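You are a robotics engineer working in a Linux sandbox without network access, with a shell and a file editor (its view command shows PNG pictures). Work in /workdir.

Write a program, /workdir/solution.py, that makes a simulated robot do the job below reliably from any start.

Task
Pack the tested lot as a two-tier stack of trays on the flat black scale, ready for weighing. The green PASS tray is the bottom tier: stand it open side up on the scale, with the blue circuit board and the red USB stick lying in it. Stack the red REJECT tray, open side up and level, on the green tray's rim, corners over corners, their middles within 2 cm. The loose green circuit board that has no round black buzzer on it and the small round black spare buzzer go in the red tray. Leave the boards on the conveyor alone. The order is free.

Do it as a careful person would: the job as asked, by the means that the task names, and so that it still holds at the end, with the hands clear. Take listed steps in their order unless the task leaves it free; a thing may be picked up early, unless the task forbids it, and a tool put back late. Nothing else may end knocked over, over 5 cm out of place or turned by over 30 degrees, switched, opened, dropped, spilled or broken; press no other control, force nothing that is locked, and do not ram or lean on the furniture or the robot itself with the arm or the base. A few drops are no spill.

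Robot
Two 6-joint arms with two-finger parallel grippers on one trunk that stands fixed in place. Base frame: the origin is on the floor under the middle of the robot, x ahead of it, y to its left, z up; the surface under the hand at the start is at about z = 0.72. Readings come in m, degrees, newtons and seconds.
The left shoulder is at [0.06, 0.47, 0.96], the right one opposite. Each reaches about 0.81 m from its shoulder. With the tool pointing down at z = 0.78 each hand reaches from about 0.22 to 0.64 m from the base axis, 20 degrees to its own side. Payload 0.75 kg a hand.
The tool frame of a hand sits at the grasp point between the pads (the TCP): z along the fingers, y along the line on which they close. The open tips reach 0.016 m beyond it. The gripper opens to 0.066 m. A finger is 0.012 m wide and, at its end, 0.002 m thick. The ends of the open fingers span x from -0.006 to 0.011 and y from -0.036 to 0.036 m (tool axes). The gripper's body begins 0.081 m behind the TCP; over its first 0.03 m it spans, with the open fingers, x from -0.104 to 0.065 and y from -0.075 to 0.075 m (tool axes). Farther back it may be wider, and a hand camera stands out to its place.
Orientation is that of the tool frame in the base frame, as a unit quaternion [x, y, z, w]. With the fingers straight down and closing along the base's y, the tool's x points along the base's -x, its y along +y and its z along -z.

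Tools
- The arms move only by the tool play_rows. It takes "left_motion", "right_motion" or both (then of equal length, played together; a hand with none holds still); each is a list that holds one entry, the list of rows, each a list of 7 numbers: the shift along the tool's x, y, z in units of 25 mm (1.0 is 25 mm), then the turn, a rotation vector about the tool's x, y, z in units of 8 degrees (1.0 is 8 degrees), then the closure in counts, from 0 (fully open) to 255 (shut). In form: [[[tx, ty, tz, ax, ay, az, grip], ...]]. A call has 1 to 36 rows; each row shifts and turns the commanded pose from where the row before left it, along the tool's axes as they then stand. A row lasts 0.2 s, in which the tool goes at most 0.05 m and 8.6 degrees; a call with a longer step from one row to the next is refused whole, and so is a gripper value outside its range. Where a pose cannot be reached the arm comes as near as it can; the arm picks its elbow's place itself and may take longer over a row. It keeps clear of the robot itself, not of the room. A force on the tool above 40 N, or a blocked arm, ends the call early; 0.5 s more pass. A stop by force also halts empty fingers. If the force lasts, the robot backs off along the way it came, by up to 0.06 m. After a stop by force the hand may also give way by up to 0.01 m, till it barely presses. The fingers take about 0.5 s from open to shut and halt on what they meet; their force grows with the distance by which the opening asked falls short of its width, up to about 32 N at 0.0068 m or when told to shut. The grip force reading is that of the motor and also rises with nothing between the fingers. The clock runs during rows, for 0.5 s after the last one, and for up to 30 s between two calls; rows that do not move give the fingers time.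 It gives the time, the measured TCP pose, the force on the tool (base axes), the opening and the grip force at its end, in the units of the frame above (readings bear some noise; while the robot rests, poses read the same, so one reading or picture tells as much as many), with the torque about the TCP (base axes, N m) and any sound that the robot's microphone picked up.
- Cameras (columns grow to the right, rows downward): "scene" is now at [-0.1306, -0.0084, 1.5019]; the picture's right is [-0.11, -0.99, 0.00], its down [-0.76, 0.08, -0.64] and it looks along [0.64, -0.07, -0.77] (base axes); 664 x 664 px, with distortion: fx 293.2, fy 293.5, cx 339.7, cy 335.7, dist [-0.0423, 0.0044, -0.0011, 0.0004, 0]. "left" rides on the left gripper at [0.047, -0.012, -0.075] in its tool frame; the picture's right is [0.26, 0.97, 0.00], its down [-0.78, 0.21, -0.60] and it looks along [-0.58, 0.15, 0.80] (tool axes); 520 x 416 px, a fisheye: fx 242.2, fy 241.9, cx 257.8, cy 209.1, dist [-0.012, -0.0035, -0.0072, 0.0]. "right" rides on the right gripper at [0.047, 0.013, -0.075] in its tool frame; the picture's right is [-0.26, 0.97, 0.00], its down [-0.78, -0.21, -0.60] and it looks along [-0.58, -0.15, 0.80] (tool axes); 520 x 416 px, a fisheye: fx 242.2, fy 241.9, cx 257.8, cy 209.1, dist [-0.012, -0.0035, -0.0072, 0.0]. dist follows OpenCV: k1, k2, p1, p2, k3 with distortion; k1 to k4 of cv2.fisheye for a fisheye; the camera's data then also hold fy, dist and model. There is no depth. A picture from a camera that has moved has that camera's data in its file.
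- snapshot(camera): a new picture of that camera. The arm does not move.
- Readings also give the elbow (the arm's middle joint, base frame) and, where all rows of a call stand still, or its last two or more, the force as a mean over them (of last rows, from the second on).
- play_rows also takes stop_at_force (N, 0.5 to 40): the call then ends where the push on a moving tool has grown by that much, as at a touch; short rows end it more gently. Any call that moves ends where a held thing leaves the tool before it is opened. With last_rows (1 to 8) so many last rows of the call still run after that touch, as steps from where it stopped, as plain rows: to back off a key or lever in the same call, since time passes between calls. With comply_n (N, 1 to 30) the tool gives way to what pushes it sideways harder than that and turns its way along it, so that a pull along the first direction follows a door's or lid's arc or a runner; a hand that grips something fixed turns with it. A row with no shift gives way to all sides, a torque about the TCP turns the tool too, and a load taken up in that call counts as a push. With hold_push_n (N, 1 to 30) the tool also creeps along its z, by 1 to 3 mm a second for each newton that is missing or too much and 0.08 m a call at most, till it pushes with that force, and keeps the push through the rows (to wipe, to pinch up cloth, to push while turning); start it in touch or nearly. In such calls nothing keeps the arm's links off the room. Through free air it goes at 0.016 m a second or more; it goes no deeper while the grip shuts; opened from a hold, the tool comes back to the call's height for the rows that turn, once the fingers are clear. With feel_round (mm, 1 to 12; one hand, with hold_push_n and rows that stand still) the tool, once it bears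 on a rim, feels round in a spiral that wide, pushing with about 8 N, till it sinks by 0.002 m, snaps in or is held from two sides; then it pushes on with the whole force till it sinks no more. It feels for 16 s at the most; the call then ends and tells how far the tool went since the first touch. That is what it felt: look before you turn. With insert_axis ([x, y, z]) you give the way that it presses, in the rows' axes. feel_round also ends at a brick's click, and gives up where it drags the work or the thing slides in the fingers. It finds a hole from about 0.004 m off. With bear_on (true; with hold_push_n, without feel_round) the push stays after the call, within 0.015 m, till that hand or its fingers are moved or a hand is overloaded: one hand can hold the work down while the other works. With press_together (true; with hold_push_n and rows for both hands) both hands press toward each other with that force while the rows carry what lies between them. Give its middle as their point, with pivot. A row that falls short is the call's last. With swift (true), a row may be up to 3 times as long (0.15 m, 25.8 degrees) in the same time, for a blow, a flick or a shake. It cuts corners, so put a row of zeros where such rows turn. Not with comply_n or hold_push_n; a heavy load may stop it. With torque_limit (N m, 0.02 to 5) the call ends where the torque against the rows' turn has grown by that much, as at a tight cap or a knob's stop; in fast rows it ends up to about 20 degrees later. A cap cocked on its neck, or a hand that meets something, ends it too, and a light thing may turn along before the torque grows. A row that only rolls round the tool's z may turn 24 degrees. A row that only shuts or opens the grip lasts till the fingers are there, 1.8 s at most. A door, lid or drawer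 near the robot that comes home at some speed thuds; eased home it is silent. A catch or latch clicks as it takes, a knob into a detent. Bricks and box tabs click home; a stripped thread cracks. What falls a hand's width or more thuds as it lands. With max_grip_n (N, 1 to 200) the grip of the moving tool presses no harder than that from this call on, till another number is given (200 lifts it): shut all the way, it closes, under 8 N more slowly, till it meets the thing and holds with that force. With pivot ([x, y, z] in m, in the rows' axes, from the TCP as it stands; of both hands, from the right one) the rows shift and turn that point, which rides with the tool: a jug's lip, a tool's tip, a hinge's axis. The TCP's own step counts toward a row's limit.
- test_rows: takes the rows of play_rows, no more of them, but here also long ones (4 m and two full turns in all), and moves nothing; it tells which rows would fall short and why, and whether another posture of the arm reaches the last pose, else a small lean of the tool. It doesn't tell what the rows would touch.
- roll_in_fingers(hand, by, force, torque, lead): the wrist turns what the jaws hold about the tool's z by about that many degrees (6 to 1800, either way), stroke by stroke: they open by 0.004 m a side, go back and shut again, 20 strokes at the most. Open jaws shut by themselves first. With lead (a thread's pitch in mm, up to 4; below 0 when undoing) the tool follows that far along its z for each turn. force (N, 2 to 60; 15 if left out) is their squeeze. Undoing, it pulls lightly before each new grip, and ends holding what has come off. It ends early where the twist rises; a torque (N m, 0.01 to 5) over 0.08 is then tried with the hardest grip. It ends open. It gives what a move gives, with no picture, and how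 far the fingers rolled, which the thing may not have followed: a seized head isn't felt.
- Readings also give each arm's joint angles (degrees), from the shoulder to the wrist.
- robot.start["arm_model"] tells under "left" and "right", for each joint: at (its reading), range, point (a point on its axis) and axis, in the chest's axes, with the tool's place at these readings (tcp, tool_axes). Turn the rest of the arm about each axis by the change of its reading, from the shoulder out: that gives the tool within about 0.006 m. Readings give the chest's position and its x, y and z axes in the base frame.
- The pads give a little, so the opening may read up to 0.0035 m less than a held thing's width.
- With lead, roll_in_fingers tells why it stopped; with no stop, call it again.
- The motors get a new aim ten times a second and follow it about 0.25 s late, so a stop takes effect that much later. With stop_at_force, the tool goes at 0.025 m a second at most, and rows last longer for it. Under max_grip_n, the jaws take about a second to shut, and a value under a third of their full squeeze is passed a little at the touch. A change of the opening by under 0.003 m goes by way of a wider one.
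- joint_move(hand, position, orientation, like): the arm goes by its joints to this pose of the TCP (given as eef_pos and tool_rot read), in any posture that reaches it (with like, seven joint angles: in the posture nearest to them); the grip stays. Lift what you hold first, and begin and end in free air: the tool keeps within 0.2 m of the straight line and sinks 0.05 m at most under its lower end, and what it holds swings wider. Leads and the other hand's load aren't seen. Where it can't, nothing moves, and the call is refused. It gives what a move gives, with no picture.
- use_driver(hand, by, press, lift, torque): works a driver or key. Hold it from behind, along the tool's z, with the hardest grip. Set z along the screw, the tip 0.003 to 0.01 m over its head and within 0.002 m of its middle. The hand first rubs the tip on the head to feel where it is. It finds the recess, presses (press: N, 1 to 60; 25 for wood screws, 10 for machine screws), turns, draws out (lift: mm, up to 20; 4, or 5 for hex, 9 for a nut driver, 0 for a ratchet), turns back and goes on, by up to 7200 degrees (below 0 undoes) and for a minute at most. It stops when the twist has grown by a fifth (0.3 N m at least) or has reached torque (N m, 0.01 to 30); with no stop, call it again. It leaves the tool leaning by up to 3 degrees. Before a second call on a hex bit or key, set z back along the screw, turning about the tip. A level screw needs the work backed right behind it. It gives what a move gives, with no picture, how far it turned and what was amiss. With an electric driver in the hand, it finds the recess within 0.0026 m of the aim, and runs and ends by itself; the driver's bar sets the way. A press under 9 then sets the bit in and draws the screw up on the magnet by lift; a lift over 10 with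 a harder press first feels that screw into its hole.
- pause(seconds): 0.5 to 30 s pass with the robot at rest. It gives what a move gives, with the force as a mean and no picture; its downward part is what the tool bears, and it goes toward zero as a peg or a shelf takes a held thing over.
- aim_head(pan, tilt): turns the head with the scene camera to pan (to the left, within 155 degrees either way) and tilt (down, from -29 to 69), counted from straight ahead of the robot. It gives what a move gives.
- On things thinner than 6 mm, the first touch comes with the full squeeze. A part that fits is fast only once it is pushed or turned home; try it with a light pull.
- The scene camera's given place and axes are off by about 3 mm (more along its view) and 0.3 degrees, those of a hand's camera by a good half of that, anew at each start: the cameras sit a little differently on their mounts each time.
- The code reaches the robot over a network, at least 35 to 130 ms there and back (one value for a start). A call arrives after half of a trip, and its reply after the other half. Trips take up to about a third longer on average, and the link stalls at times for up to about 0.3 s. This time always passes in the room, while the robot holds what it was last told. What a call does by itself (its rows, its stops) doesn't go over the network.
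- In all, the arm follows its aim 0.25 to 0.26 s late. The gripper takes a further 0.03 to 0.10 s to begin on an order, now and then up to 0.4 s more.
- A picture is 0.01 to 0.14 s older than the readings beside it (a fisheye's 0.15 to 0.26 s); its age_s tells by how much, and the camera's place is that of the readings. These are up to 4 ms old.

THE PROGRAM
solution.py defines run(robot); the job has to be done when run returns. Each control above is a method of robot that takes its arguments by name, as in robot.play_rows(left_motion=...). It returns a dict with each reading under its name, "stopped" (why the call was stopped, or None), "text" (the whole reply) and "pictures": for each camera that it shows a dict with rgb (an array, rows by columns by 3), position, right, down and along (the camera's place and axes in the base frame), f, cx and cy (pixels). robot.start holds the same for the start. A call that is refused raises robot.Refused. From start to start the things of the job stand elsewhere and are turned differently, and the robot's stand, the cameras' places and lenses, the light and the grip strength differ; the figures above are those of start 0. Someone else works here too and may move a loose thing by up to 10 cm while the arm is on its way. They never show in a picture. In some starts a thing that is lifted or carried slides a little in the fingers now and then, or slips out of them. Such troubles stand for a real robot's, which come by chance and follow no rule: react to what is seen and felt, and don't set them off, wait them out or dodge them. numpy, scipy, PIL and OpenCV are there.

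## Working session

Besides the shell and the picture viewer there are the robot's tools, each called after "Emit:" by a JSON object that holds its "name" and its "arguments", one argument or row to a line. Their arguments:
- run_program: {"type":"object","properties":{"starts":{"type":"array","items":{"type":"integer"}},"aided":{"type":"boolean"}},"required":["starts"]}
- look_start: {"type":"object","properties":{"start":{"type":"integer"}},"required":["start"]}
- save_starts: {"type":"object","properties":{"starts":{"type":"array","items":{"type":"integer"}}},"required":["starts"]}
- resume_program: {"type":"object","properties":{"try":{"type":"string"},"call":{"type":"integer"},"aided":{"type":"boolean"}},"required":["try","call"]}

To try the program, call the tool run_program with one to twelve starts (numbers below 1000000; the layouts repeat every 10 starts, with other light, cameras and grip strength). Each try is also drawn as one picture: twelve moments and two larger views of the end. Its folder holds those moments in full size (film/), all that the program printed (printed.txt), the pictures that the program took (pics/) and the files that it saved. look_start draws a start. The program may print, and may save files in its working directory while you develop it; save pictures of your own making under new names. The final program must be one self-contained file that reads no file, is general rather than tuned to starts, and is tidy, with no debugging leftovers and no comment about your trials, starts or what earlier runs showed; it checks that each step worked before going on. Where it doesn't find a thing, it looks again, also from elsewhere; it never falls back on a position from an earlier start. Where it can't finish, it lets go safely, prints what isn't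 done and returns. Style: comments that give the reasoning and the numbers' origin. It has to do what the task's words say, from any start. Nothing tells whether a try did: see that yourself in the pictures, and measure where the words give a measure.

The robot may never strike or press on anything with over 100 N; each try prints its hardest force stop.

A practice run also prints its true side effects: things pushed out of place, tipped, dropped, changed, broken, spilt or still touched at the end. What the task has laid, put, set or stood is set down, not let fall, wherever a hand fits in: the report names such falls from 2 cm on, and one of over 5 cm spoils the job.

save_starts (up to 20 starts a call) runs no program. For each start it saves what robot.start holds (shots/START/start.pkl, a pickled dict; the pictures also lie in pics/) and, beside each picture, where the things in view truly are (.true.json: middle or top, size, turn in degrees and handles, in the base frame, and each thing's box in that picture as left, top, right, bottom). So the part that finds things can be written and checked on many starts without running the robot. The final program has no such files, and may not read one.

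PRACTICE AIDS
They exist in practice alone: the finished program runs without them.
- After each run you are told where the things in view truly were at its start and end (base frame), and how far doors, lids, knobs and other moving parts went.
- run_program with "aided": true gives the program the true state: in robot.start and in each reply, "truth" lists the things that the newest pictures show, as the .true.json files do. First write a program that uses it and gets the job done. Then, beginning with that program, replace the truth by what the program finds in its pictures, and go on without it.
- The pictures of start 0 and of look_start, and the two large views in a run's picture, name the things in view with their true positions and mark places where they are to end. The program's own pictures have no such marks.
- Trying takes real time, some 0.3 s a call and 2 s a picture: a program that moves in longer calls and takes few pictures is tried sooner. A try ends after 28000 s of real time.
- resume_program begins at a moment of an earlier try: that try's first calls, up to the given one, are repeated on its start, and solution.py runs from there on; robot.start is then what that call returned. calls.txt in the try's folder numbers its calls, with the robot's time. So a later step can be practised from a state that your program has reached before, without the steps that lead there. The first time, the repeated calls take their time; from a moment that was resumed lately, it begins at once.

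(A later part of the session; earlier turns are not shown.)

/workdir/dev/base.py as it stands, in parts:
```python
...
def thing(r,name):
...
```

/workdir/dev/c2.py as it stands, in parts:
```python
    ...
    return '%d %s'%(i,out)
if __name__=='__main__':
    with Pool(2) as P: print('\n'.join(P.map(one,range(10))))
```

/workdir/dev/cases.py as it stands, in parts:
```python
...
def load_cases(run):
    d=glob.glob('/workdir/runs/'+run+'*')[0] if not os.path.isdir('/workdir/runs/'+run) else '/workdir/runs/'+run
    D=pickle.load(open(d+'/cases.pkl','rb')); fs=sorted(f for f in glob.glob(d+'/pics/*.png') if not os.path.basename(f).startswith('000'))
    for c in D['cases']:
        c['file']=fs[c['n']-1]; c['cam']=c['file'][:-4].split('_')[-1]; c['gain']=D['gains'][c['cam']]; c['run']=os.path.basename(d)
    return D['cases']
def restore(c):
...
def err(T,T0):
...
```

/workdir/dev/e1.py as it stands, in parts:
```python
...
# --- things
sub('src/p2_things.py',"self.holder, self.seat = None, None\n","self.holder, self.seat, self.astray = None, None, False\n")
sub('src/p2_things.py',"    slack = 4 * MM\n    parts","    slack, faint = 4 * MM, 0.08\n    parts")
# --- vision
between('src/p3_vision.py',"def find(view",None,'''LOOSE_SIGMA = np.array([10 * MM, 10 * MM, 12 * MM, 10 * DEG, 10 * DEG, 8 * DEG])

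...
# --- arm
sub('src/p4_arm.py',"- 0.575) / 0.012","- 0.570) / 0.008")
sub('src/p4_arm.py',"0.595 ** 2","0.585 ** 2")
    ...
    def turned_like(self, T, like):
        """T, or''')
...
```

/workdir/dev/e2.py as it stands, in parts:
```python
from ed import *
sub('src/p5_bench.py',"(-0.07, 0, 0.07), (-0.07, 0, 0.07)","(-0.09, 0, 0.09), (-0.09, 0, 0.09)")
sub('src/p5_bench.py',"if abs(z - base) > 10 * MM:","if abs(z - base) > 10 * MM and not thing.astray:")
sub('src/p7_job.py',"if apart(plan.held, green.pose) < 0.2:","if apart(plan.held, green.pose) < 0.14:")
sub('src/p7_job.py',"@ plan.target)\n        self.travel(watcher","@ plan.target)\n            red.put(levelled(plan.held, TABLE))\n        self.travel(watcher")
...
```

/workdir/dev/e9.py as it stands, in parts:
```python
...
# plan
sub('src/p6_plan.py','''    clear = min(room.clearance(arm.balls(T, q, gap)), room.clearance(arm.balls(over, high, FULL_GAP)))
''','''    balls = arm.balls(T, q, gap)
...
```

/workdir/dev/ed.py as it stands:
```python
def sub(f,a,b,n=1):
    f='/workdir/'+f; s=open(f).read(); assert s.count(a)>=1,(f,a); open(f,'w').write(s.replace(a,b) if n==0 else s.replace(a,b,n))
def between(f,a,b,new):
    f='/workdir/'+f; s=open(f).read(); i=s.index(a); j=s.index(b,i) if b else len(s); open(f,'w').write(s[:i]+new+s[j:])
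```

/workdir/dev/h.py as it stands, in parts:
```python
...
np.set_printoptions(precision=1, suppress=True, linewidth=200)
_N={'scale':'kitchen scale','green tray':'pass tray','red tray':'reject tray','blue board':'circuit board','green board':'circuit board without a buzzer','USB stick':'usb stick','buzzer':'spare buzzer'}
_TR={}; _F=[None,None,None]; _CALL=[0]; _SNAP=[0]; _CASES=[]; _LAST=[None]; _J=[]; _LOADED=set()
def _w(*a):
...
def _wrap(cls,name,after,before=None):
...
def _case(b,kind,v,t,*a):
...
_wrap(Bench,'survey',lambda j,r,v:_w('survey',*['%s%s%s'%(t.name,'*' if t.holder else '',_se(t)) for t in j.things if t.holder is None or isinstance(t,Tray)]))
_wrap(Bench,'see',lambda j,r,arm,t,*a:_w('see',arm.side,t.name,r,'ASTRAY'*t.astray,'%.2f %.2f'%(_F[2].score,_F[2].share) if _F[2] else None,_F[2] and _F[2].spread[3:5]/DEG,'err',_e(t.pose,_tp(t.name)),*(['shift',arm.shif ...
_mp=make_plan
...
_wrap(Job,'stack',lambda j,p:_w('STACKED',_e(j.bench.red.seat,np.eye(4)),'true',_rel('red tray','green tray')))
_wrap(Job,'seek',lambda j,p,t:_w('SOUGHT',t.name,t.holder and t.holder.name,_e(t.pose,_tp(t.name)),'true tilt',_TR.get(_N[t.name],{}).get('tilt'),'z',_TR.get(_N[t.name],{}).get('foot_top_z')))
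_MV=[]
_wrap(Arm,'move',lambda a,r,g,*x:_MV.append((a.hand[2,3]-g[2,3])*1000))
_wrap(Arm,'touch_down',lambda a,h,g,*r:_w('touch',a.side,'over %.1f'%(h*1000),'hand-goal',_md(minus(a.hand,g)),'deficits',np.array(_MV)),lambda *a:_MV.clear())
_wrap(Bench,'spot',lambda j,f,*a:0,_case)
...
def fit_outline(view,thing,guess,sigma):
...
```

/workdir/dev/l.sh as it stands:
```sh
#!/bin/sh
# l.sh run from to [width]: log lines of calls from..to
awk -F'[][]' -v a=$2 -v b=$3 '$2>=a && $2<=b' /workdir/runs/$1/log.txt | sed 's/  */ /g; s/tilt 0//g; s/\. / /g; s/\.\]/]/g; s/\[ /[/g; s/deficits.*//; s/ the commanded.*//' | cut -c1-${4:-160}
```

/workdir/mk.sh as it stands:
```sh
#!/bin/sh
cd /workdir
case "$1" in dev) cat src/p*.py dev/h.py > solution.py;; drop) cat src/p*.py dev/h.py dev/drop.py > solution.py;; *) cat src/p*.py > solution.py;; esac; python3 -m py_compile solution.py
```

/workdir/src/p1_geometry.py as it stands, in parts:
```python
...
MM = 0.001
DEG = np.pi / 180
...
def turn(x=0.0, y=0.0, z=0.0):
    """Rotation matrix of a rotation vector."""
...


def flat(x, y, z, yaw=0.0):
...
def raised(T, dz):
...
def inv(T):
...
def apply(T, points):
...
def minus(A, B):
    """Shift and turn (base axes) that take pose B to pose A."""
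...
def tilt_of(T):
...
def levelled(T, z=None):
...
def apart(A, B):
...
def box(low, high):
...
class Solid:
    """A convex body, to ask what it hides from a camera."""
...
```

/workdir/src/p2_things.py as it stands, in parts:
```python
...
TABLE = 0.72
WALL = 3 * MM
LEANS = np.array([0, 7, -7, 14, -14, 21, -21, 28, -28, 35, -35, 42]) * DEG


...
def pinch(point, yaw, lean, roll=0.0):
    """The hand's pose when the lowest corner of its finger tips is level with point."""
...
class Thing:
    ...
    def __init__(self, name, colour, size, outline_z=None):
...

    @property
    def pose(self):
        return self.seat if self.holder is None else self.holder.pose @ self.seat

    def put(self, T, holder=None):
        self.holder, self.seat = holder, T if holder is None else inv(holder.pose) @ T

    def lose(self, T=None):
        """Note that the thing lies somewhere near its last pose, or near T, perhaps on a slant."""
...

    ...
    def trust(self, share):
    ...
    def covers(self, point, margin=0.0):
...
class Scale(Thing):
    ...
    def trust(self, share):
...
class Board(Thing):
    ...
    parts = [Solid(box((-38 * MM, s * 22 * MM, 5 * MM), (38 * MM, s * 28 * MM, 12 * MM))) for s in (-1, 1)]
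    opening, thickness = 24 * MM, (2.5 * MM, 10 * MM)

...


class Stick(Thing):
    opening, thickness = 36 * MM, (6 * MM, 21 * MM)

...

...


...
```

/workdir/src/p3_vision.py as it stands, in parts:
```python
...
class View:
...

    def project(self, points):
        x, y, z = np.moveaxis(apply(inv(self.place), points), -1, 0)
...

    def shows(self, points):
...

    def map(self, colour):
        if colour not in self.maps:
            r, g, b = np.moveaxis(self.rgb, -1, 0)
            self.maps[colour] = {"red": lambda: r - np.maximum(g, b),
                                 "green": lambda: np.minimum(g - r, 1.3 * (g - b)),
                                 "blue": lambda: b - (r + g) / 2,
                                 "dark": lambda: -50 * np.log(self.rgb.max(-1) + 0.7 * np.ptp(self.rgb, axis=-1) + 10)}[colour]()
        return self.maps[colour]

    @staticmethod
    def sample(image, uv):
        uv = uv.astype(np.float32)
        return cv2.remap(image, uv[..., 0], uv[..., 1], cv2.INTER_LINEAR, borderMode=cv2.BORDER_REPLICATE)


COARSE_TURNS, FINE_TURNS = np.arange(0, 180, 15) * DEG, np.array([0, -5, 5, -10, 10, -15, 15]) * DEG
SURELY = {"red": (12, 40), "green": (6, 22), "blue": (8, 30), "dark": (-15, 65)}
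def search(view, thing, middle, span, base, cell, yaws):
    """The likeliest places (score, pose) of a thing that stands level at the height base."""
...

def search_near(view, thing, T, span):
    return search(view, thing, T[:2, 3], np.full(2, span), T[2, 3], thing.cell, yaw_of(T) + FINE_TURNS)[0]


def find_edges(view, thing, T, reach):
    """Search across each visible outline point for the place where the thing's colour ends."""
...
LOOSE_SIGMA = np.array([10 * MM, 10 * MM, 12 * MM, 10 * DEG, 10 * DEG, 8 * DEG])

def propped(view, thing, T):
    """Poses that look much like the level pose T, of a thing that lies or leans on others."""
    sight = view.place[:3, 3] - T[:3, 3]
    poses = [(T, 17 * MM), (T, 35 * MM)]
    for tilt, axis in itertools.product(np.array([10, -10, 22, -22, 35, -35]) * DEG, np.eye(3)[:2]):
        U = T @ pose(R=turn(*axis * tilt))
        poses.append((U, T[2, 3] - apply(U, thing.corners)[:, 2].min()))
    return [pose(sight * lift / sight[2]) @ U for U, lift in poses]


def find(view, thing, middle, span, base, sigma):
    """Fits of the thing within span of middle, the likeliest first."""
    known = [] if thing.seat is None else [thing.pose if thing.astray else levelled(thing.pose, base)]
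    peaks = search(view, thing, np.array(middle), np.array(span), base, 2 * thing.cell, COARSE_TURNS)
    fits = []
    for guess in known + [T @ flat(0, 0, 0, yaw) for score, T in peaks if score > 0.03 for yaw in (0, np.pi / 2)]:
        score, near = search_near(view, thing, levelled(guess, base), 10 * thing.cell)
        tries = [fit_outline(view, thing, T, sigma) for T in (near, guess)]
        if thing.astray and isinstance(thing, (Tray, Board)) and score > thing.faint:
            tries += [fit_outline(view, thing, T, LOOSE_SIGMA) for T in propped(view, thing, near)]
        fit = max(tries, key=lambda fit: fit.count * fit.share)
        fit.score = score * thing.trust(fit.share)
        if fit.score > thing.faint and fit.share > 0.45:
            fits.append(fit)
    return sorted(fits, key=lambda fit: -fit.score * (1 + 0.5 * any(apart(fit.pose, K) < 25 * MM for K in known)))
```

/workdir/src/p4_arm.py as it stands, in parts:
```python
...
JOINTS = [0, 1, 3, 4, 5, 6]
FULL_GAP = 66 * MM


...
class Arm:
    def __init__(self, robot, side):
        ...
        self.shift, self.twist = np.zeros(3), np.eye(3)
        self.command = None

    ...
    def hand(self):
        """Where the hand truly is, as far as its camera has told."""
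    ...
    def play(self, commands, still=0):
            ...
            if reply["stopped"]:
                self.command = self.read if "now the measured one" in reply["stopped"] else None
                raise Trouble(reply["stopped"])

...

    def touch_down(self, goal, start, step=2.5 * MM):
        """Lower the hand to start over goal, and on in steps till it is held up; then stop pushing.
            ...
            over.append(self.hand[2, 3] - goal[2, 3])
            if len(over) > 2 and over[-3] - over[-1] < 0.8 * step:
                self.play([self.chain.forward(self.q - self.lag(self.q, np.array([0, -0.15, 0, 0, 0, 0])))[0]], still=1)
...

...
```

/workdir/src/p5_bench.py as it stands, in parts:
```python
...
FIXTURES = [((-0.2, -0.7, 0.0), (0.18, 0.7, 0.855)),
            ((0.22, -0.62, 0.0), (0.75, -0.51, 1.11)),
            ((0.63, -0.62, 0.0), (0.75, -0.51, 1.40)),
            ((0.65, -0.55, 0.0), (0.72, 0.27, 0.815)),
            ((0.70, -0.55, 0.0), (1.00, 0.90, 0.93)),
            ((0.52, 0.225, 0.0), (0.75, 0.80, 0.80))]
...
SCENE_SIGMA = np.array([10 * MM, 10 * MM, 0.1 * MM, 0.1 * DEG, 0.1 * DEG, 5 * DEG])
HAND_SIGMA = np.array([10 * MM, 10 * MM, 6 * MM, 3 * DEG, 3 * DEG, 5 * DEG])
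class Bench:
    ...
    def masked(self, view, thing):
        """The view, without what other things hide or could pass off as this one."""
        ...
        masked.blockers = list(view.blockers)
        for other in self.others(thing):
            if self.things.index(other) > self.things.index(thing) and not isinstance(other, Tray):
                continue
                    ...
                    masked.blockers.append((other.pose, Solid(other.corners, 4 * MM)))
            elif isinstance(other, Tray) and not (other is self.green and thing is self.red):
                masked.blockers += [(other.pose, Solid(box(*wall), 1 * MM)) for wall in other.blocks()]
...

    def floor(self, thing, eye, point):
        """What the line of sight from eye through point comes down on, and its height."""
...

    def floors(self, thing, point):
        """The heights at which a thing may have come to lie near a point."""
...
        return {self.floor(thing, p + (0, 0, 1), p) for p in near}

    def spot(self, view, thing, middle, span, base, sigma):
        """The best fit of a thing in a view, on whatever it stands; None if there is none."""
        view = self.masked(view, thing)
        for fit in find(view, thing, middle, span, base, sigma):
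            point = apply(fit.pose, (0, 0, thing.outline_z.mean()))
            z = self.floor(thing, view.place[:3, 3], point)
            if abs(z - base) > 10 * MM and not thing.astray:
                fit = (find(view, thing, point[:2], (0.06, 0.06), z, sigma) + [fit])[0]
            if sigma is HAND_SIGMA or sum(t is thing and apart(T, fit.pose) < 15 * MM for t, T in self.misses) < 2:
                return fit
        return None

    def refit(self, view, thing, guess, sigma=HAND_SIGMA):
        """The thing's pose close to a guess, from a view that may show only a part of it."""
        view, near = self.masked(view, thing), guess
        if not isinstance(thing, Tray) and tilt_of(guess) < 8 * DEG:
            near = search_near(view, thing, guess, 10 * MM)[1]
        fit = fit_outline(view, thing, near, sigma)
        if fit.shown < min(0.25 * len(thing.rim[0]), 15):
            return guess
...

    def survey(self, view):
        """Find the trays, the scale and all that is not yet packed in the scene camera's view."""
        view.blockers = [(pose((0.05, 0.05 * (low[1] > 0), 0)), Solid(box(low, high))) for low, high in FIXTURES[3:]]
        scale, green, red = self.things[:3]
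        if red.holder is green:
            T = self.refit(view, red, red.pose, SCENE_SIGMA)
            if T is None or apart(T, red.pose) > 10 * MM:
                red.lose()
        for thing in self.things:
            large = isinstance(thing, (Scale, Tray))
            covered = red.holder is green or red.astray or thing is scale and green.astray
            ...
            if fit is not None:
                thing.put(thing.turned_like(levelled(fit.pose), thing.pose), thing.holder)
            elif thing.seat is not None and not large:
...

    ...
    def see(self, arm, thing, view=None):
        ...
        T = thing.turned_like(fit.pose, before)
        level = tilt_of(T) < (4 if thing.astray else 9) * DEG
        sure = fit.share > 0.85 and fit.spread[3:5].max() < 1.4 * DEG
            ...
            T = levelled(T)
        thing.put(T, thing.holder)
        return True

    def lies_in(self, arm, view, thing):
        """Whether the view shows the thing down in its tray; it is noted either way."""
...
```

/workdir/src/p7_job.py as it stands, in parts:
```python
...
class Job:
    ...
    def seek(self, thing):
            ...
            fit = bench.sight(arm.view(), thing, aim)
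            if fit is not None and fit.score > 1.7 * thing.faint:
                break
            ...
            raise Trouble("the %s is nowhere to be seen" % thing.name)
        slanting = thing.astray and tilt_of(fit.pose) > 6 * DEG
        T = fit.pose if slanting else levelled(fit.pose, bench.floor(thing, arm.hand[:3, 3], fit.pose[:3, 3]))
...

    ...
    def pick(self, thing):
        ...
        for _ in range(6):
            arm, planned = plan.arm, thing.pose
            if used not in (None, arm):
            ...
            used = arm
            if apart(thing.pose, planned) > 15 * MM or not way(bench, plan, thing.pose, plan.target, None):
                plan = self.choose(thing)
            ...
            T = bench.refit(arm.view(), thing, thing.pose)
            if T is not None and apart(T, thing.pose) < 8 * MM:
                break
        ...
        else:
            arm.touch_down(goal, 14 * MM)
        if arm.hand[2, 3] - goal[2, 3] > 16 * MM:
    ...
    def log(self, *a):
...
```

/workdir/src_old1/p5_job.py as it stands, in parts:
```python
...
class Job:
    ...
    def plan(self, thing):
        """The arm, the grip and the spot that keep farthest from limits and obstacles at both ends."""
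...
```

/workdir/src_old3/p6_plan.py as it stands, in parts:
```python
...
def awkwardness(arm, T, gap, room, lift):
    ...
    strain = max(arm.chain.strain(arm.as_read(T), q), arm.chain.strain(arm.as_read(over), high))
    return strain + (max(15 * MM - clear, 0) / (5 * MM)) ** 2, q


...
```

View /workdir/v/a.png

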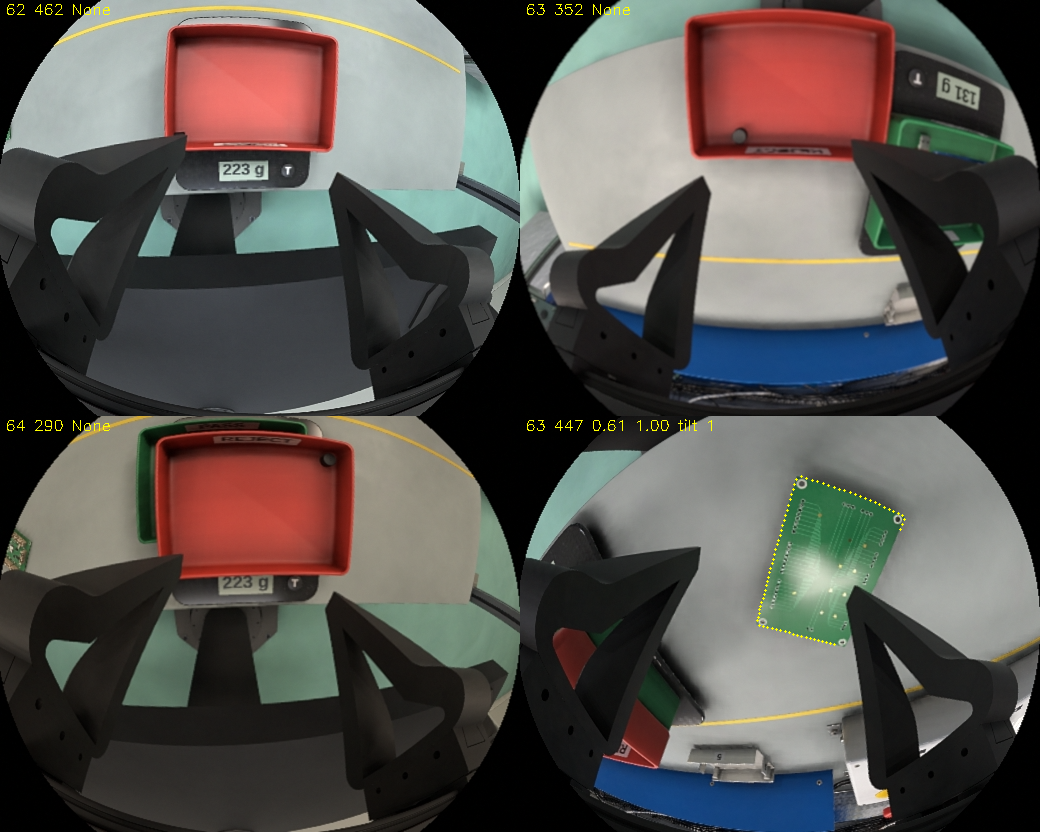

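```bash
cd /workdir; f() { grep "$2" runs/014_start$1/log.txt | head -1 | sed 's/\[\([0-9]*\)\].*/\1/'; }; a=$(f 62 "missed the blue"); dev/l.sh 014_start62 $((a-18)) $((a+45)) 140 | grep -v -E "survey|see (left|right) (USB|green tray)" | head -16; echo; a=$(f 63 "INJECTED green tray"); dev/l.sh 014_start63 $a $((a+60)) 140 | grep -v survey | head -16; a=$(f 62 "did not get"); dev/l.sh 014_start62 $((a-8)) $((a+2)) 140;  a=$(f 63 "passed its limit"); dev/l.sh 014_start63 $((a-12)) $((a)) 140
```

```text
[276] see left blue board True 0.64 0.92 [1.5 0.8] err [14.9 3.5 -2 0.6 0 ]
[278] refit blue board 0.85 67 [-1.3 -0.8 -2.8 0.9 -1.7 0.1] err [13.6 2.7 -4.8 0.7 1.9]
[293] touch left over 3.3 hand-goal [8.1 -7.2 13 -1.9 -1.8 -0 ] 
[294] TROUBLE the fingers missed the blue board
[299] PLAN blue board left cost 4.0 lean 14 [-12.2 -24.2 22.4] spot [-19.6 0 ]
[306] see left blue board True 0.41 0.71 [1.5 0.9] err [7.5 1 -2.6 -0.1 0 ]
[308] refit blue board 0.93 68 [-0.1 1 -0.4 -1.7 0.4 0.2] err [7.4 2 -3 0.1 1.7]
[324] touch left over 2.2 hand-goal [11.1 -8.3 11.8 -1.8 -2.1 -0.9] 
[325] TROUBLE the fingers missed the blue board
[330] PLAN blue board left cost 6.5 lean -28 [18.4 -24.3 21.9] spot [-19.5 0 ]
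[335] see left blue board True 0.72 0.95 [1.9 1.8] err [11.8 4 -0.7 -0.6 0 ]
[337] refit blue board 0.82 71 [0.1 -0.5 -2.3 0.6 0.5 0.1] err [11.9 3.5 -3 -0.6 0.7]

[91] TROUBLE INJECTED green tray 97 mm before its place
[99] SOUGHT green tray None [2.6 1.7 15.7 -1.3 9.8] true tilt 10 z [0.72, 0.782]
[99] PLAN green tray left cost 0.5 lean -7 [-2.9 58.5 29.6] spot [12 0]
[101] see left green tray True ASTRAY 0.57 1.00 [0.5 0.6] err [3.6 1 15.7 -1 9.9] shift [11.2 8.7 -0.7] [3.1 -1 -5 ]
[105] refit green tray 0.83 67 [7 6.8 -2.4 -1.7 1.1 0.3] err [10.6 7.8 13.3 -0.5 11.7]
[108] see left green tray True ASTRAY 0.56 1.00 [0.5 0.6] err [3.6 1.1 15.9 -1 9.9] shift [11.2 8.7 -0.7] [3.1 -1 -5 ]
[112] refit green tray 0.85 68 [7 6.7 -2.6 -1.5 1.1 0.4] err [10.5 7.8 13.3 -0.3 11.6]
[115] see left green tray True ASTRAY 0.58 1.00 [0.5 0.6] err [3.5 1.1 15.6 -1 10 ] shift [11.2 8.7 -0.7] [3.1 -1 -5 ]
[119] refit green tray 0.64 52 [5.4 6.3 -1.8 -1 1.4 -1.2] err [8.9 7.4 13.8 -2 11.1]
[122] see left green tray True ASTRAY 0.57 1.00 [0.5 0.6] err [3.5 1.1 15.7 -1 9.9] shift [11.2 8.7 -0.7] [3.1 -1 -5 ]
[126] refit green tray 0.86 70 [7 6.7 -2.2 -1.8 0.6 0.6] err [10.5 7.8 13.5 -0.2 11.7]
[129] see left green tray True ASTRAY 0.57 1.00 [0.5 0.6] err [3.4 1 15.8 -0.9 9.9] shift [11.2 8.7 -0.7] [3.1 -1 -5 ]
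[133] refit green tray 0.89 72 [6.9 6.9 -2.4 -1.6 0.8 0.6] err [10.3 8 13.3 -0.2 11.6]
[136] see left green tray True ASTRAY 0.56 1.00 [0.4 0.6] err [3.7 1.2 15.9 -1 9.9] shift [11.2 8.7 -0.7] [3.1 -1 -5 ]
[140] refit green tray 0.85 69 [7.1 6.8 -2.8 -2.2 0.5 0.6] err [10.8 8 13.1 -0.4 12.1]
[140] TROUBLE the green tray does not lie still
[467] see left red tray True 0.39 1.00 [0.6 0.7] err [9 -0.9 0 -0.7 0 ] shift [12 5.1 -1.9] [2.5 -0.7 -2.9]
[471] see left green board True 0.65 0.95 [1.9 1.9] err [17.7 3.3 -1.8 -0.2 0 ]
[473] refit green board 0.61 65 [-1.7 0.6 -2.2 -0.1 -1.2 0.2] err [16 3.9 -4 -0 1.2]
[475] TROUBLE the left arm did not get where it was sent
[610] see left buzzer True ASTRAY 0.27 0.92 [3 3] err [131.1 329.6 -53.8 -30.5 0 ]
[610] PLAN buzzer left cost 26.4 lean -21 [-5.8 -3.3 17.1] spot [-50 -27]
[614] see left buzzer True ASTRAY 0.17 1.00 [3 2.9] err [128 433.9 -53.7 -30.5 0 ]
[614] PLAN buzzer left cost 28.1 lean -21 [-5.8 -3.3 17.1] spot [-50 -27]
[618] see left buzzer True ASTRAY 0.15 0.79 [2.6 2.7] err [132.8 433.5 -53.4 -30.5 0 ]
[619] STOPPED stopped in row 5 (left hand): the force on the tool passed its limit at 40 N (the readings are from after the stop);
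[619] TROUBLE stopped in row 5 (left hand): the force on the tool passed its limit at 40 N (the readings are from after the stop);
```

```bash
cd /workdir; grep -E "touch left|STOPPED" runs/014_start62/log.txt | sed 's/  */ /g' | cut -c1-210 | head -12; sed -n '279,293p' runs/014_start62/calls.txt | cut -c1-200 | head -4; ls runs/014_start62/film | head -3
```

```text
[127] STOPPED stopped in row 15 (left hand): the held thing left the tool; the commanded pose is now the measured one
[163] touch left over 10.8 hand-goal [ 2. -6.7 16.3 -1.8 -1.1 0.2] deficits [20.6 21.2 16.1 17.2 16.1 18.5 18.8 17.9 19.6 21.3]
[293] touch left over 3.3 hand-goal [ 8.1 -7.2 13. -1.9 -1.8 -0. ] deficits [15.1 18.1 16.3 16. 17.4 15.6 13.9 14.4 14.8 14.7 15.4 16.8 19.3]
[324] touch left over 2.2 hand-goal [11.1 -8.3 11.8 -1.8 -2.1 -0.9] deficits [17.1 16.6 14.2 14.6 15. 16.3 15. 15.7 15. 16.9 16.4 17. 18.3 20.7]
[353] touch left over -0.9 hand-goal [ 5.5 -2.6 6.9 -1.7 -1.5 -0.7] deficits [16.5 15.2 13.2 13.6 14.4 15.7 13.5 13.9 14.5 13.2 14.9 14.4 16.8 17.6]
[383] touch left over 2.8 hand-goal [ 6.2 -12.1 10. -2.9 -0.7 2.3] deficits [17.1 20.3 17.4 18.1 17.9 18.9 16.7 17.2 15.4 17.6 15.8 18.2 18.8 21.3]
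[414] STOPPED stopped in row 13 (right hand): the held thing left the tool; the commanded pose is now the measured one
[506] touch left over 1.9 hand-goal [ 2.2 -1.8 2.2 0.1 -0.8 -0.1] deficits [-0. -0.7 -1.6 -2.4 -2. 0.5 2.9]
[536] touch left over 0.2 hand-goal [ 2. -2. 0.5 -0.1 -0.5 0.3] deficits [-1.9 1.2 1.3 1.8 1.7 1.6 3.2 5.6]
[561] touch left over 4.1 hand-goal [-0.1 0.3 4.3 0.1 0.3 0.5] deficits [ 2.2 -2.1 -0.9 -0.7 0.4 2.6]
[588] touch left over -0.2 hand-goal [ 1.6 -2.4 0.1 -0.7 -0.4 0.1] deficits [-1.1 -0.1 0.2 1.4 2. 1.8 2.3 4.5 6.9]
279 629.0 s play_rows
280 631.0 s play_rows
281 632.5 s play_rows
282 633.9 s play_rows
00_0s.png
01_66s.png
02_152s.png
```

```bash
cd /workdir/dev && cat > e3.py <<'EOF'
from ed import *
# --- things
sub('src/p2_things.py','''    def put(self''','''    @property
    def aslant(self):
        """Whether the thing may lean on others; the small ones cannot."""
        return self.astray and self.size[0] > 60 * MM

    def put(self''')
between('src/p2_things.py',"    opening, thickness = 24 * MM, (2.5 * MM, 10 * MM)","class Stick",'''    overturned = False

    @property
    def opening(self):
        return FULL_GAP if self.overturned else 24 * MM

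    @property
    def thickness(self):
        return (50 * MM, 63 * MM) if self.overturned else (2.5 * MM, 10 * MM)

    def grips(self):
        for row, yaw, lean in itertools.product((-1, 1), (0, np.pi), LEANS):
            along = np.cos(yaw) * np.clip(lean / (15 * DEG), -1, 1) * 10 * MM
            if self.overturned:
                yield pinch((0, row * 1 * MM, 0), yaw, lean)
            else:
                yield pinch((along, row * 25 * MM, 5 * MM), yaw, lean, row * np.cos(yaw) * 3 * DEG)

    def note_side(self, view):
        """On the underside the board's own colour shows where the connectors would."""
        x = np.linspace(-34, 34, 30)
        rows, edges = (apply(self.pose, np.array([(a, s * y, z) for a in x for s in (-1, 1)]) * MM)
                       for y, z in ((25, 11), (20, 5)))
        seen = view.shows(rows)
        tint = view.sample(view.map(self.colour), view.project(rows)[None])[0]
        self.overturned = seen.sum() > 10 and np.median(tint[seen]) > 15


''')
sub('src/p2_things.py',"WALL = 3 * MM\n","WALL = 3 * MM\nFULL_GAP = 66 * MM\n")
sub('src/p4_arm.py',"FULL_GAP = 66 * MM\n","")
# --- vision
sub('src/p3_vision.py','''    def project(self''','''    def within(self, T):
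        """The same view, with places counted in the frame T."""
        view, back = copy.copy(self), inv(T)
        view.place, view.blockers = back @ self.place, [(back @ place, solid) for place, solid in self.blockers]
        return view

    def project(self''')
between('src/p3_vision.py',"def search_near","def find_edges",'''def search_near(view, thing, T, span, yaws=FINE_TURNS):
    """The likeliest place (score, pose) within span of T, in the plane of T."""
    score, step = search(view.within(T), thing, np.zeros(2), np.full(2, span), 0, thing.cell, yaws)[0]
    return score, T @ step


''')
between('src/p3_vision.py',"def propped",None,'''def propped(view, thing, T):
    """Poses that look much like the level pose T, of a thing that leans with one side on another."""
    sight = view.place[:3, 3] - T[:3, 3]
    for tilt, axis in itertools.product(np.array([12, -12, 28, -28]) * DEG, np.eye(3)[:2]):
        U = T @ pose(R=turn(*axis * tilt))
        yield pose(sight / sight[2] * (T[2, 3] - apply(U, thing.corners)[:, 2].min())) @ U


def find(view, thing, middle, span, base, sigma):
    """Fits of the thing within span of middle, the likeliest first."""
    known = [] if thing.seat is None else [thing.pose if thing.aslant else levelled(thing.pose, base)]
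    peaks = search(view, thing, np.array(middle), np.array(span), base, 2 * thing.cell, COARSE_TURNS)
    guesses = known + [T @ flat(0, 0, 0, yaw) for score, T in peaks if score > 0.03 for yaw in (0, np.pi / 2)]
    if thing.aslant:
        sigma, guesses = LOOSE_SIGMA, guesses[:3] + [U for T in guesses[1:3] for U in propped(view, thing, T)]
    fits = []
    for guess in guesses:
        score, near = search_near(view, thing, guess, 10 * thing.cell)
        fit = max((fit_outline(view, thing, T, sigma) for T in (near, guess)), key=lambda fit: fit.count * fit.share)
        if thing.aslant and fit.share > 0.45:
            score = search_near(view, thing, fit.pose, 0, [0])[0]
        fit.score = score * thing.trust(fit.share)
        if fit.score > thing.faint and fit.share > 0.45:
            fits.append(fit)
    return sorted(fits, key=lambda fit: -fit.score * (1 + 0.5 * any(apart(fit.pose, K) < 25 * MM for K in known)))
''')
# --- arm
sub('src/p4_arm.py','''self.command = self.read if "now the measured one" in reply["stopped"] else None''','self.command = None')
sub('src/p4_arm.py',"def touch_down(self, goal, start, step=2.5 * MM):","def touch_down(self, goal, start, step=2.5 * MM, wobbly=False):")
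sub('src/p4_arm.py',"if len(over) > 2 and over[-3] - over[-1] < 0.8 * step:","if len(over) > 2 and over[-3] - over[-1] < 0.8 * step or wobbly and over[-1] < 1 * MM:")
# --- bench
sub('src/p5_bench.py',"elif isinstance(other, Tray) and not (other is self.green and thing is self.red):","elif isinstance(other, Tray) and other is not self.homes.get(thing) and not thing.aslant:" if False else "elif isinstance(other, Tray) and not (thing.aslant or other is thing.holder or thing is self.red):")
between('src/p5_bench.py',"    def floors","    def spot(",'''    def floors(self, thing, point):
        """The heights at which a thing may have come to lie near a point; a large one also on a rim."""
        near = point + np.array(list(itertools.product((-0.09, 0, 0.09), (-0.09, 0, 0.09), [0])))
        rims = {tray.pose[2, 3] + tray.size[2] for tray in self.others(thing)
                if thing.aslant and isinstance(tray, Tray) and tray.covers(point, 0.06)}
        return rims | {self.floor(thing, p + (0, 0, 1), p) for p in near}

''')
sub('src/p5_bench.py',"> 10 * MM and not thing.astray:","> 10 * MM and not thing.aslant:")
between('src/p5_bench.py',"        view, near = self.masked(view, thing), guess","    def survey",'''        view = self.masked(view, thing)
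        fit = fit_outline(view, thing, guess if isinstance(thing, Tray) else search_near(view, thing, guess, 10 * MM)[1], sigma)
        if fit.shown < min(0.25 * len(thing.rim[0]), 15):
            return guess
        if fit.share < 0.8 and sigma is HAND_SIGMA:
            others = [fit_outline(view, thing, search_near(view, thing, raised(guess, dz), 15 * MM)[1], sigma)
                      for dz in (0, -10 * MM, -20 * MM)]
            fit = max([fit] + [other for other in others if other.share > fit.share + 0.1], key=lambda fit: fit.count)
        return fit.pose if fit.share > (0.6 if isinstance(thing, Tray) else 0.45) else None

    def stands(self, view):
        """Whether the scene camera shows both trays of the stack where they were left."""
        T = self.refit(view, self.red, self.red.pose, SCENE_SIGMA)
        if T is None:
            return False
        view = copy.copy(view)
        view.blockers = view.blockers + [(T, Solid(self.red.corners))]
        under = search_near(view, self.green, self.green.pose, 40 * MM, [0])[1]
        self.dbg = minus(T, self.red.pose)[:2], minus(under, T)[:2]
        return apart(T, self.red.pose) < 10 * MM and apart(T, under) < 16 * MM

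''')
between('src/p5_bench.py',"        if red.holder is green:\n","        for thing in self.things:\n            large",'''        if red.holder is green and not self.stands(view):
            red.lose()
''')
sub('src/p5_bench.py',"(4 if thing.astray else 9)","(4 if thing.aslant else 9)")
sub('src/p5_bench.py','''        thing.put(T, thing.holder)
        return True''','''        thing.put(T, thing.holder)
        if thing.astray and isinstance(thing, Board):
            thing.note_side(view)
        return True''')
# --- job
between('src/p7_job.py',"        slanting = ","        thing.put(thing.turned_like",'''        T = fit.pose if thing.aslant else levelled(fit.pose, bench.floor(thing, arm.hand[:3, 3], fit.pose[:3, 3]))
''')
sub('src/p7_job.py',"if T is not None and apart(T, thing.pose) < 8 * MM:","if T is not None and apart(T, thing.pose) < 14 * MM:")
sub('src/p7_job.py',"arm.touch_down(goal, 14 * MM)","arm.touch_down(goal, 14 * MM, wobbly=thing.aslant)")
sub('src/p7_job.py',"if apart(thing.pose, planned) > 15 * MM or","if apart(thing.pose, planned) > 15 * MM or thing.opening != opening or")
sub('src/p7_job.py',"arm, planned = plan.arm, thing.pose","arm, planned, opening = plan.arm, thing.pose, thing.opening")
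sub('src/p6_plan.py',"    return strain + (max(15 * MM - clear, 0) / (5 * MM)) ** 2, q","    if clear < -10 * MM:\n        return np.inf, None\n    return strain + (max(15 * MM - clear, 0) / (5 * MM)) ** 2, q")
sub('dev/h.py',"lambda a,h,g,*r:_w('touch'","lambda a,h,g,*r:_w('touch'")
sub('dev/h.py',"_wrap(Job,'seek'","_wrap(Bench,'stands',lambda b,r,v:_w('stands',r,np.array(getattr(b,'dbg',[0]))*1000),lambda b,k,v:_case(b,k,v,b.red))\n_wrap(Job,'seek'")
sub('dev/h.py',"r,'ASTRAY'*t.astray","r,'ASTRAY'*t.astray+'OVER'*int(getattr(t,'overturned',0))")
EOF
python3 e3.py && cd .. && ./mk.sh drop && cd dev && cat > reg2.py <<'EOF'
# astray boards/trays and buzzer cases from drop runs, via sight()
from cases import *
from multiprocessing import Pool
import time
def one(c):
    b,v,t=restore(c); t0=time.time(); f=b.sight(v,t,np.r_[c['args'][0],t.pose[2,3] if t.seat is not None else TABLE]); T0=c['truth'][t.name]
    if f is None: return '%s %d %s None'%(c['run'][-2:],c['call'],t.name)
    o=''
    if isinstance(t,Board): t.put(f.pose); t.note_side(v); o='OVER'*int(t.overturned)
    low=apply(f.pose,t.corners)[:,2].min()
    return '%s %d %s %.2f %.2f xy %s low %.0f tilt %.0f/%s %s %.0fs'%(c['run'][-2:],c['call'],t.name,f.score,f.share,err(f.pose,T0)[:2].round(),(low-T0[2,3])*1000,tilt_of(f.pose)/DEG,c['tilt'][t.name],o,time.time()-t0)
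if __name__=='__main__':
    C=[]; seen=set(); cnt={}
    for d in sorted(glob.glob('/workdir/runs/'+sys.argv[1]+'*')):
        for c in load_cases(os.path.basename(d)):
            k=(d,c['n'],c['thing'])
            if c['kind']!='spot' or c['cam']=='scene' or k in seen: continue
            i=[t.name for t in Bench().things].index(c['thing'])
            if not c['astray'][i] or c['thing'] in ('buzzer','USB stick'): continue
            kk=(d,c['thing']); cnt[kk]=cnt.get(kk,0)+1; seen.add(k)
            if cnt[kk]<=int(sys.argv[2]): C.append(c)
    with Pool(2) as p: print('\n'.join(p.map(one,C,1)))
EOF
python3 reg2.py 014 3
```

```text
60 100 green tray 0.44 1.00 xy [-2. -8.] low -5 tilt 1/0  11s
60 105 green tray 0.33 1.00 xy [-4. -6.] low -3 tilt 1/0  11s
60 223 blue board 0.72 1.00 xy [ 3. -8.] low -0 tilt 3/1  20s
60 225 blue board 0.54 0.93 xy [ 3. -8.] low 0 tilt 2/1  17s
60 232 blue board 0.38 0.92 xy [ 3. -8.] low 1 tilt 0/1  19s
61 115 green tray 0.40 1.00 xy [-4. -2.] low -1 tilt 0/0  6s
61 119 green tray 0.21 1.00 xy [-3. -2.] low -0 tilt 0/0  5s
61 235 blue board 0.68 1.00 xy [-4. -1.] low 2 tilt 1/0  24s
61 237 blue board 0.25 0.79 xy [-2. -0.] low -5 tilt 2/0  17s
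61 243 blue board 0.51 0.91 xy [-1.  1.] low 0 tilt 1/0  15s
62 113 green tray 0.56 1.00 xy [ -3. -10.] low -5 tilt 2/0  7s
62 117 green tray 0.27 1.00 xy [ -3. -10.] low -5 tilt 2/0  5s
62 135 green tray 0.73 0.97 xy [-10. -14.] low -12 tilt 9/0  12s
62 394 blue board 0.48 0.80 xy [ 7. -2.] low -3 tilt 6/0  18s
62 396 blue board 0.61 0.92 xy [10. -1.] low -2 tilt 3/0  19s
62 421 red tray 0.44 0.93 xy [ 7. -5.] low -6 tilt 4/0  7s
62 425 red tray 0.23 1.00 xy [ 5. -5.] low -0 tilt 0/0  4s
62 517 green board 0.88 1.00 xy [ 9. -0.] low 5 tilt 1/180 OVER 26s
62 524 green board 0.93 1.00 xy [15.  4.] low 5 tilt 1/180 OVER 13s
62 544 green board 0.94 1.00 xy [11.  5.] low 3 tilt 1/180 OVER 8s
63 98 green tray 0.31 1.00 xy [3. 2.] low 1 tilt 10/10  11s
63 101 green tray 0.39 1.00 xy [4. 1.] low 2 tilt 10/10  7s
63 108 green tray 0.37 1.00 xy [4. 1.] low 2 tilt 10/10  10s
63 308 blue board 0.72 0.99 xy [ 2. -1.] low -2 tilt 4/0  9s
63 315 blue board 0.64 0.97 xy [ 8. -2.] low -0 tilt 2/0  10s
63 379 red tray 0.22 0.90 xy [3. 8.] low 0 tilt 25/22  15s
63 382 red tray 0.20 0.78 xy [ 1. 10.] low -4 tilt 30/22  16s
63 439 green board 0.94 1.00 xy [-1. -6.] low 7 tilt 3/180 OVER 21s
63 445 green board 0.67 0.96 xy [ 0. -3.] low 7 tilt 1/180 OVER 6s
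63 507 green board 0.87 0.95 xy [ 6. -3.] low 0 tilt 5/180 OVER 4s
64 84 green tray 0.62 1.00 xy [ 3. -8.] low -3 tilt 11/10  13s
64 88 green tray 0.40 1.00 xy [ 4. -8.] low -2 tilt 10/10  10s
64 171 blue board 0.74 1.00 xy [ 9. -4.] low 1 tilt 2/0  11s
64 178 blue board 0.44 0.73 xy [ 9. -2.] low -3 tilt 2/0  12s
64 366 green board 0.74 0.97 xy [10. -4.] low -2 tilt 3/0  6s
64 372 green board 0.51 0.80 xy [ 9. -2.] low -2 tilt 2/0  6s
65 169 blue board 0.51 0.86 xy [ 8. -4.] low -4 tilt 8/0  18s
65 175 blue board 0.37 0.77 xy [8. 3.] low 3 tilt 8/0  12s
65 228 red tray 0.53 1.00 xy [13. -7.] low -0 tilt 0/0  13s
65 232 red tray 0.23 1.00 xy [16. -5.] low -3 tilt 1/0  19s
65 291 green board 0.50 0.80 xy [ 9. -4.] low -4 tilt 3/0  15s
65 297 green board 0.56 0.87 xy [14. -3.] low -3 tilt 1/0  11s
```

```bash
cd /workdir/dev && cat > reg3.py <<'EOF'
from cases import *
from multiprocessing import Pool
def st(c):
    b,v,t=restore(c); r=b.stands(v); R,G=c['truth']['red tray'],c['truth']['green tray']
    return '%s %s %s true %s'%(c['run'][-2:],'ok' if r else 'NO',(np.array(getattr(b,'dbg',[0])).ravel()*1000).round().astype(int),((G-R)[:2,3]*1000).round().astype(int))
def bz(c):
    b,v,t=restore(c); f=b.sight(v,t,np.r_[c['args'][0],t.pose[2,3] if t.seat is not None else TABLE]); T0=c['truth'][t.name]
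    if f is None: return (t.name,'none',c['run'][-2:],c['call'],t.holder is not None)
    return (t.name,'true' if apart(f.pose,T0)<.03 else 'false',f.score,f.share,t.holder is not None)
if __name__=='__main__':
    S=[];B=[];seen=set()
    for g in sys.argv[1:]:
      for d in sorted(glob.glob('/workdir/runs/'+g+'*')):
        n=0
        for c in load_cases(os.path.basename(d)):
            if c['cam']=='scene' and c['kind']=='refit' and n<1: S.append(c); n+=1
            if c['kind']=='spot' and c['cam']!='scene' and c['thing'] in ('buzzer','USB stick') and (d,c['n'],c['thing']) not in seen: seen.add((d,c['n'],c['thing'])); B.append(c)
    with Pool(2) as p:
        print(' | '.join(p.map(st,S,1))); R=p.map(bz,B,4)
    for n in ('buzzer','USB stick'):
        for k in ('true','false'):
          for h in (False,True):
            a=np.array([r[2:4] for r in R if r[0]==n and r[1]==k and r[4]==h])
            if len(a): print(n,k,'packed'*h,len(a),'score',(np.percentile(a[:,0],[0,10,50,90,100])*100).round(),'share',(np.percentile(a[:,1],[0,10,50,100])*100).round())
        print('none packed',[r[2:4] for r in R if r[0]==n and r[1]=='none' and r[4]],'loose',sum(r[0]==n and r[1]=='none' and not r[4] for r in R))
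EOF
python3 reg3.py 011 014
```

```text
42 ok [-6 -3 -1  3] true [-2  2] | 43 ok [-2 -1  2 -3] true [-1 -1] | 50 ok [-1 -1  0 -4] true [-2 -1] | 51 ok [-3 -1  0  3] true [1 3] | 52 ok [-2  0  1 -1] true [0 0] | 53 ok [-2  0  0 -3] true [-3 -3] | 54 ok [-2 -1  3  0] true [-1  1] | 55 ok [-2 -1  1 -3] true [-1  0] | 56 ok [-2 -1 -1  1] true [1 1] | 57 ok [-2 -1  1 -4] true [-1 -1] | 58 ok [-2 -1  2 -4] true [ 1 -2] | 59 ok [-1 -1  4  1] true [ 0 -1] | 62 ok [-2  0  1 -1] true [-1 -1] | 63 ok [-1  3  2 -2] true [-1 -1] | 64 NO [-5  0 30 32] true [28 31] | 65 ok [-4  1  4  1] true [ 1 -1]
buzzer true  38 score [13. 15. 34. 42. 56.] share [ 67.  90. 100. 100.]
buzzer true packed 64 score [14. 33. 42. 51. 56.] share [ 62. 100. 100. 100.]
buzzer false  15 score [12. 14. 22. 32. 45.] share [ 46.  46.  62. 100.]
none packed [('52', 209), ('52', 242), ('62', 462), ('62', 491), ('62', 548), ('63', 352), ('64', 210), ('64', 290), ('65', 324)] loose 46
USB stick true  31 score [ 76.  76.  96.  99. 100.] share [ 98. 100. 100. 100.]
USB stick true packed 94 score [ 74.  82.  97.  99. 100.] share [ 85.  90. 100. 100.]
none packed [] loose 0
```

```bash
cd /workdir/dev && cat > bz.py <<'EOF'
from cases import *
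ims=[]
for run,call in [('011_start52',209),('011_start52',242),('014_start63',352),('014_start64',210),('014_start64',290),('014_start65',324),('014_start62',491),('014_start62',548)]:
    c=[c for c in load_cases(run) if c['call']==call and c['thing']=='buzzer'][0]; b,v,t=restore(c)
    T0=c['truth']['red tray']; P=b.red.pose@inv(b.red.turned_like(T0,b.red.pose))@c['truth']['buzzer']
    m=b.masked(v,t); s,T=search_near(m,t,levelled(P,t.pose[2,3]),.012); f=fit_outline(m,t,T,HAND_SIGMA)
    pk=search(m,t,t.pose[:2,3],np.array([.13,.13]),t.pose[2,3],.002,COARSE_TURNS)
    print(run[-2:],call,'near %.2f share %.2f'%(s,f.share),'peaks',[(round(float(a),2),int(apart(U,P)*1000)) for a,U in pk],t.astray)
    u,w=v.project(P[:3,3][None])[0].astype(int); im=cv2.copyMakeBorder(v.lens['rgb'][...,::-1],30,30,30,30,0)[w:w+60,u:u+60]; ims.append(cv2.resize(im,None,fx=3,fy=3))
cv2.imwrite('/workdir/v/a.png',np.vstack([np.hstack(ims[:4]),np.hstack(ims[4:])]))
EOF
python3 bz.py
```

```text
52 209 near 0.08 share 1.00 peaks [(0.09, 91), (0.01, 17), (0.0, 125)] False
52 242 near 0.10 share 1.00 peaks [(0.09, 91), (0.02, 15), (0.01, 3)] False
63 352 near 0.06 share 0.75 peaks [(0.03, 152), (0.02, 3), (0.01, 99)] False
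64 210 near 0.12 share 0.92 peaks [(0.12, 3), (0.01, 41), (0.01, 97)] False
64 290 near 0.07 share 1.00 peaks [(0.08, 4), (0.01, 150), (0.0, 125)] False
65 324 near 0.00 share 0.00 peaks [(0.03, 69), (0.0, 99), (0.0, 107)] False
62 491 near 0.03 share 0.29 peaks [(0.05, 104), (0.04, 9), (0.0, 70)] False
62 548 near 0.00 share 0.00 peaks [(0.07, 104), (0.01, 20), (0.0, 130)] False
```

View /workdir/v/a.png

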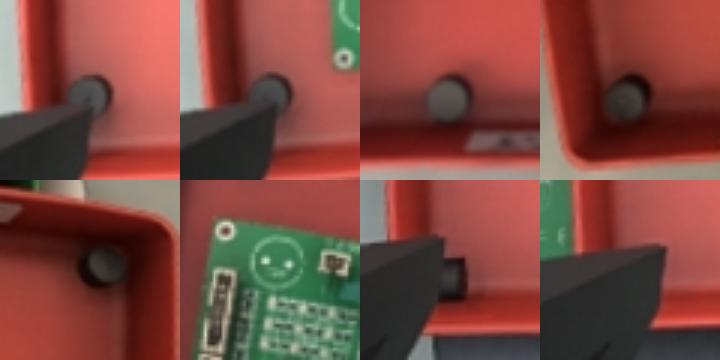

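```bash
cd /workdir/dev && cat > e4.py <<'EOF'
from ed import *
between('src/p3_vision.py',"    def map(self","    @staticmethod",'''    def map(self, colour):
        if colour not in self.maps:
            r, g, b = np.moveaxis(self.rgb, -1, 0)
            if colour == "red":
                tint = r - np.maximum(g, b)
            elif colour == "green":
                tint = np.minimum(g - r, 1.3 * (g - b))
            elif colour == "blue":
                tint = b - (r + g) / 2
            else:
                redness = 6 * np.clip(self.map("red") - 12, 0, 40)
                tint = -50 * np.log(self.rgb.max(-1) + 0.7 * np.ptp(self.rgb, axis=-1) + redness + 10)
            self.maps[colour] = tint
        return self.maps[colour]

''')
sub('src/p5_bench.py',"        for other in self.others(thing):\n            if self.things.index(other)","        if isinstance(thing, (Stick, Buzzer)):\n            masked.blockers.append((np.eye(4), Solid(box(*FIXTURES[-1]), 15 * MM)))\n        for other in self.others(thing):\n            if self.things.index(other)")
sub('src/p7_job.py',"fit.score > 1.7 * thing.faint","fit.share > 0.7")
EOF
python3 e4.py; python3 bz.py; python3 reg3.py 011 014 | tail -n +2; python3 reg.py 011 2>&1 | grep -v "BAD.*start56" | cut -c1-150 | tail -32
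```

```text
52 209 near 0.26 share 1.00 peaks [(0.26, 91), (0.18, 2), (0.01, 17)] False
52 242 near 0.28 share 1.00 peaks [(0.27, 91), (0.19, 2), (0.03, 92)] False
63 352 near 0.48 share 0.88 peaks [(0.49, 3), (0.08, 101), (0.01, 152)] False
64 210 near 0.49 share 0.62 peaks [(0.54, 2), (0.01, 41), (0.0, 88)] False
64 290 near 0.39 share 0.62 peaks [(0.38, 4), (0.0, 71), (0.0, 92)] False
65 324 near 0.00 share 0.00 peaks [(0.08, 94), (0.0, 67), (0.0, 99)] False
62 491 near 0.01 share 0.06 peaks [(0.16, 104), (0.02, 9), (0.0, 127)] False
62 548 near 0.00 share 0.00 peaks [(0.2, 102), (0.0, 136), (0.0, 131)] False
buzzer true  42 score [21. 27. 35. 45. 52.] share [ 54.  88. 100. 100.]
buzzer true packed 68 score [26. 44. 50. 57. 68.] share [ 46.  50.  54. 100.]
buzzer false packed 3 score [16. 17. 21. 23. 24.] share [58. 58. 58. 62.]
none packed [('61', 75), ('65', 324)] loose 57
USB stick true  31 score [ 76.  76.  96.  99. 100.] share [ 98. 100. 100. 100.]
USB stick true packed 94 score [ 74.  82.  97.  99. 100.] share [ 85.  90. 100. 100.]
none packed [] loose 0
BAD 011_start42 108 scene scale None None
BAD 011_start43 134 scene scale None None
BAD 011_start53 122 scene scale None None
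BAD 011_start57 199 left green board None None
BAD 011_start57 218 right green board None None
BAD 011_start57 220 right green board None None
BAD 011_start57 223 left green board None None
BAD 011_start57 225 left green board None None
BAD 011_start57 228 right green board None None
BAD 011_start57 230 right green board None None
hand USB stick 64 score min 0.76 med 0.97 share min 0.88 med 1.00
hand blue board 40 score min 0.28 med 0.67 share min 0.62 med 0.95
hand buzzer 65 score min 0.26 med 0.50 share min 0.46 med 0.58
hand green board 35 score min 0.14 med 0.58 share min 0.56 med 0.92
hand green tray 82 score min 0.30 med 0.51 share min 1.00 med 1.00
hand red tray 65 score min 0.28 med 0.46 share min 1.00 med 1.00
scene USB stick 12 score min 0.76 med 0.89 share min 1.00 med 1.00
scene blue board 13 score min 0.44 med 0.59 share min 0.64 med 0.85
scene buzzer 10 score min 0.20 med 0.45 share min 0.67 med 0.85
scene green board 15 score min 0.28 med 0.44 share min 0.64 med 0.82
scene green tray 49 score min 0.30 med 0.62 share min 0.64 med 0.88
scene red tray 24 score min 0.36 med 0.53 share min 0.58 med 0.74
scene scale 21 score min 0.08 med 0.18 share min 0.75 med 0.96
```

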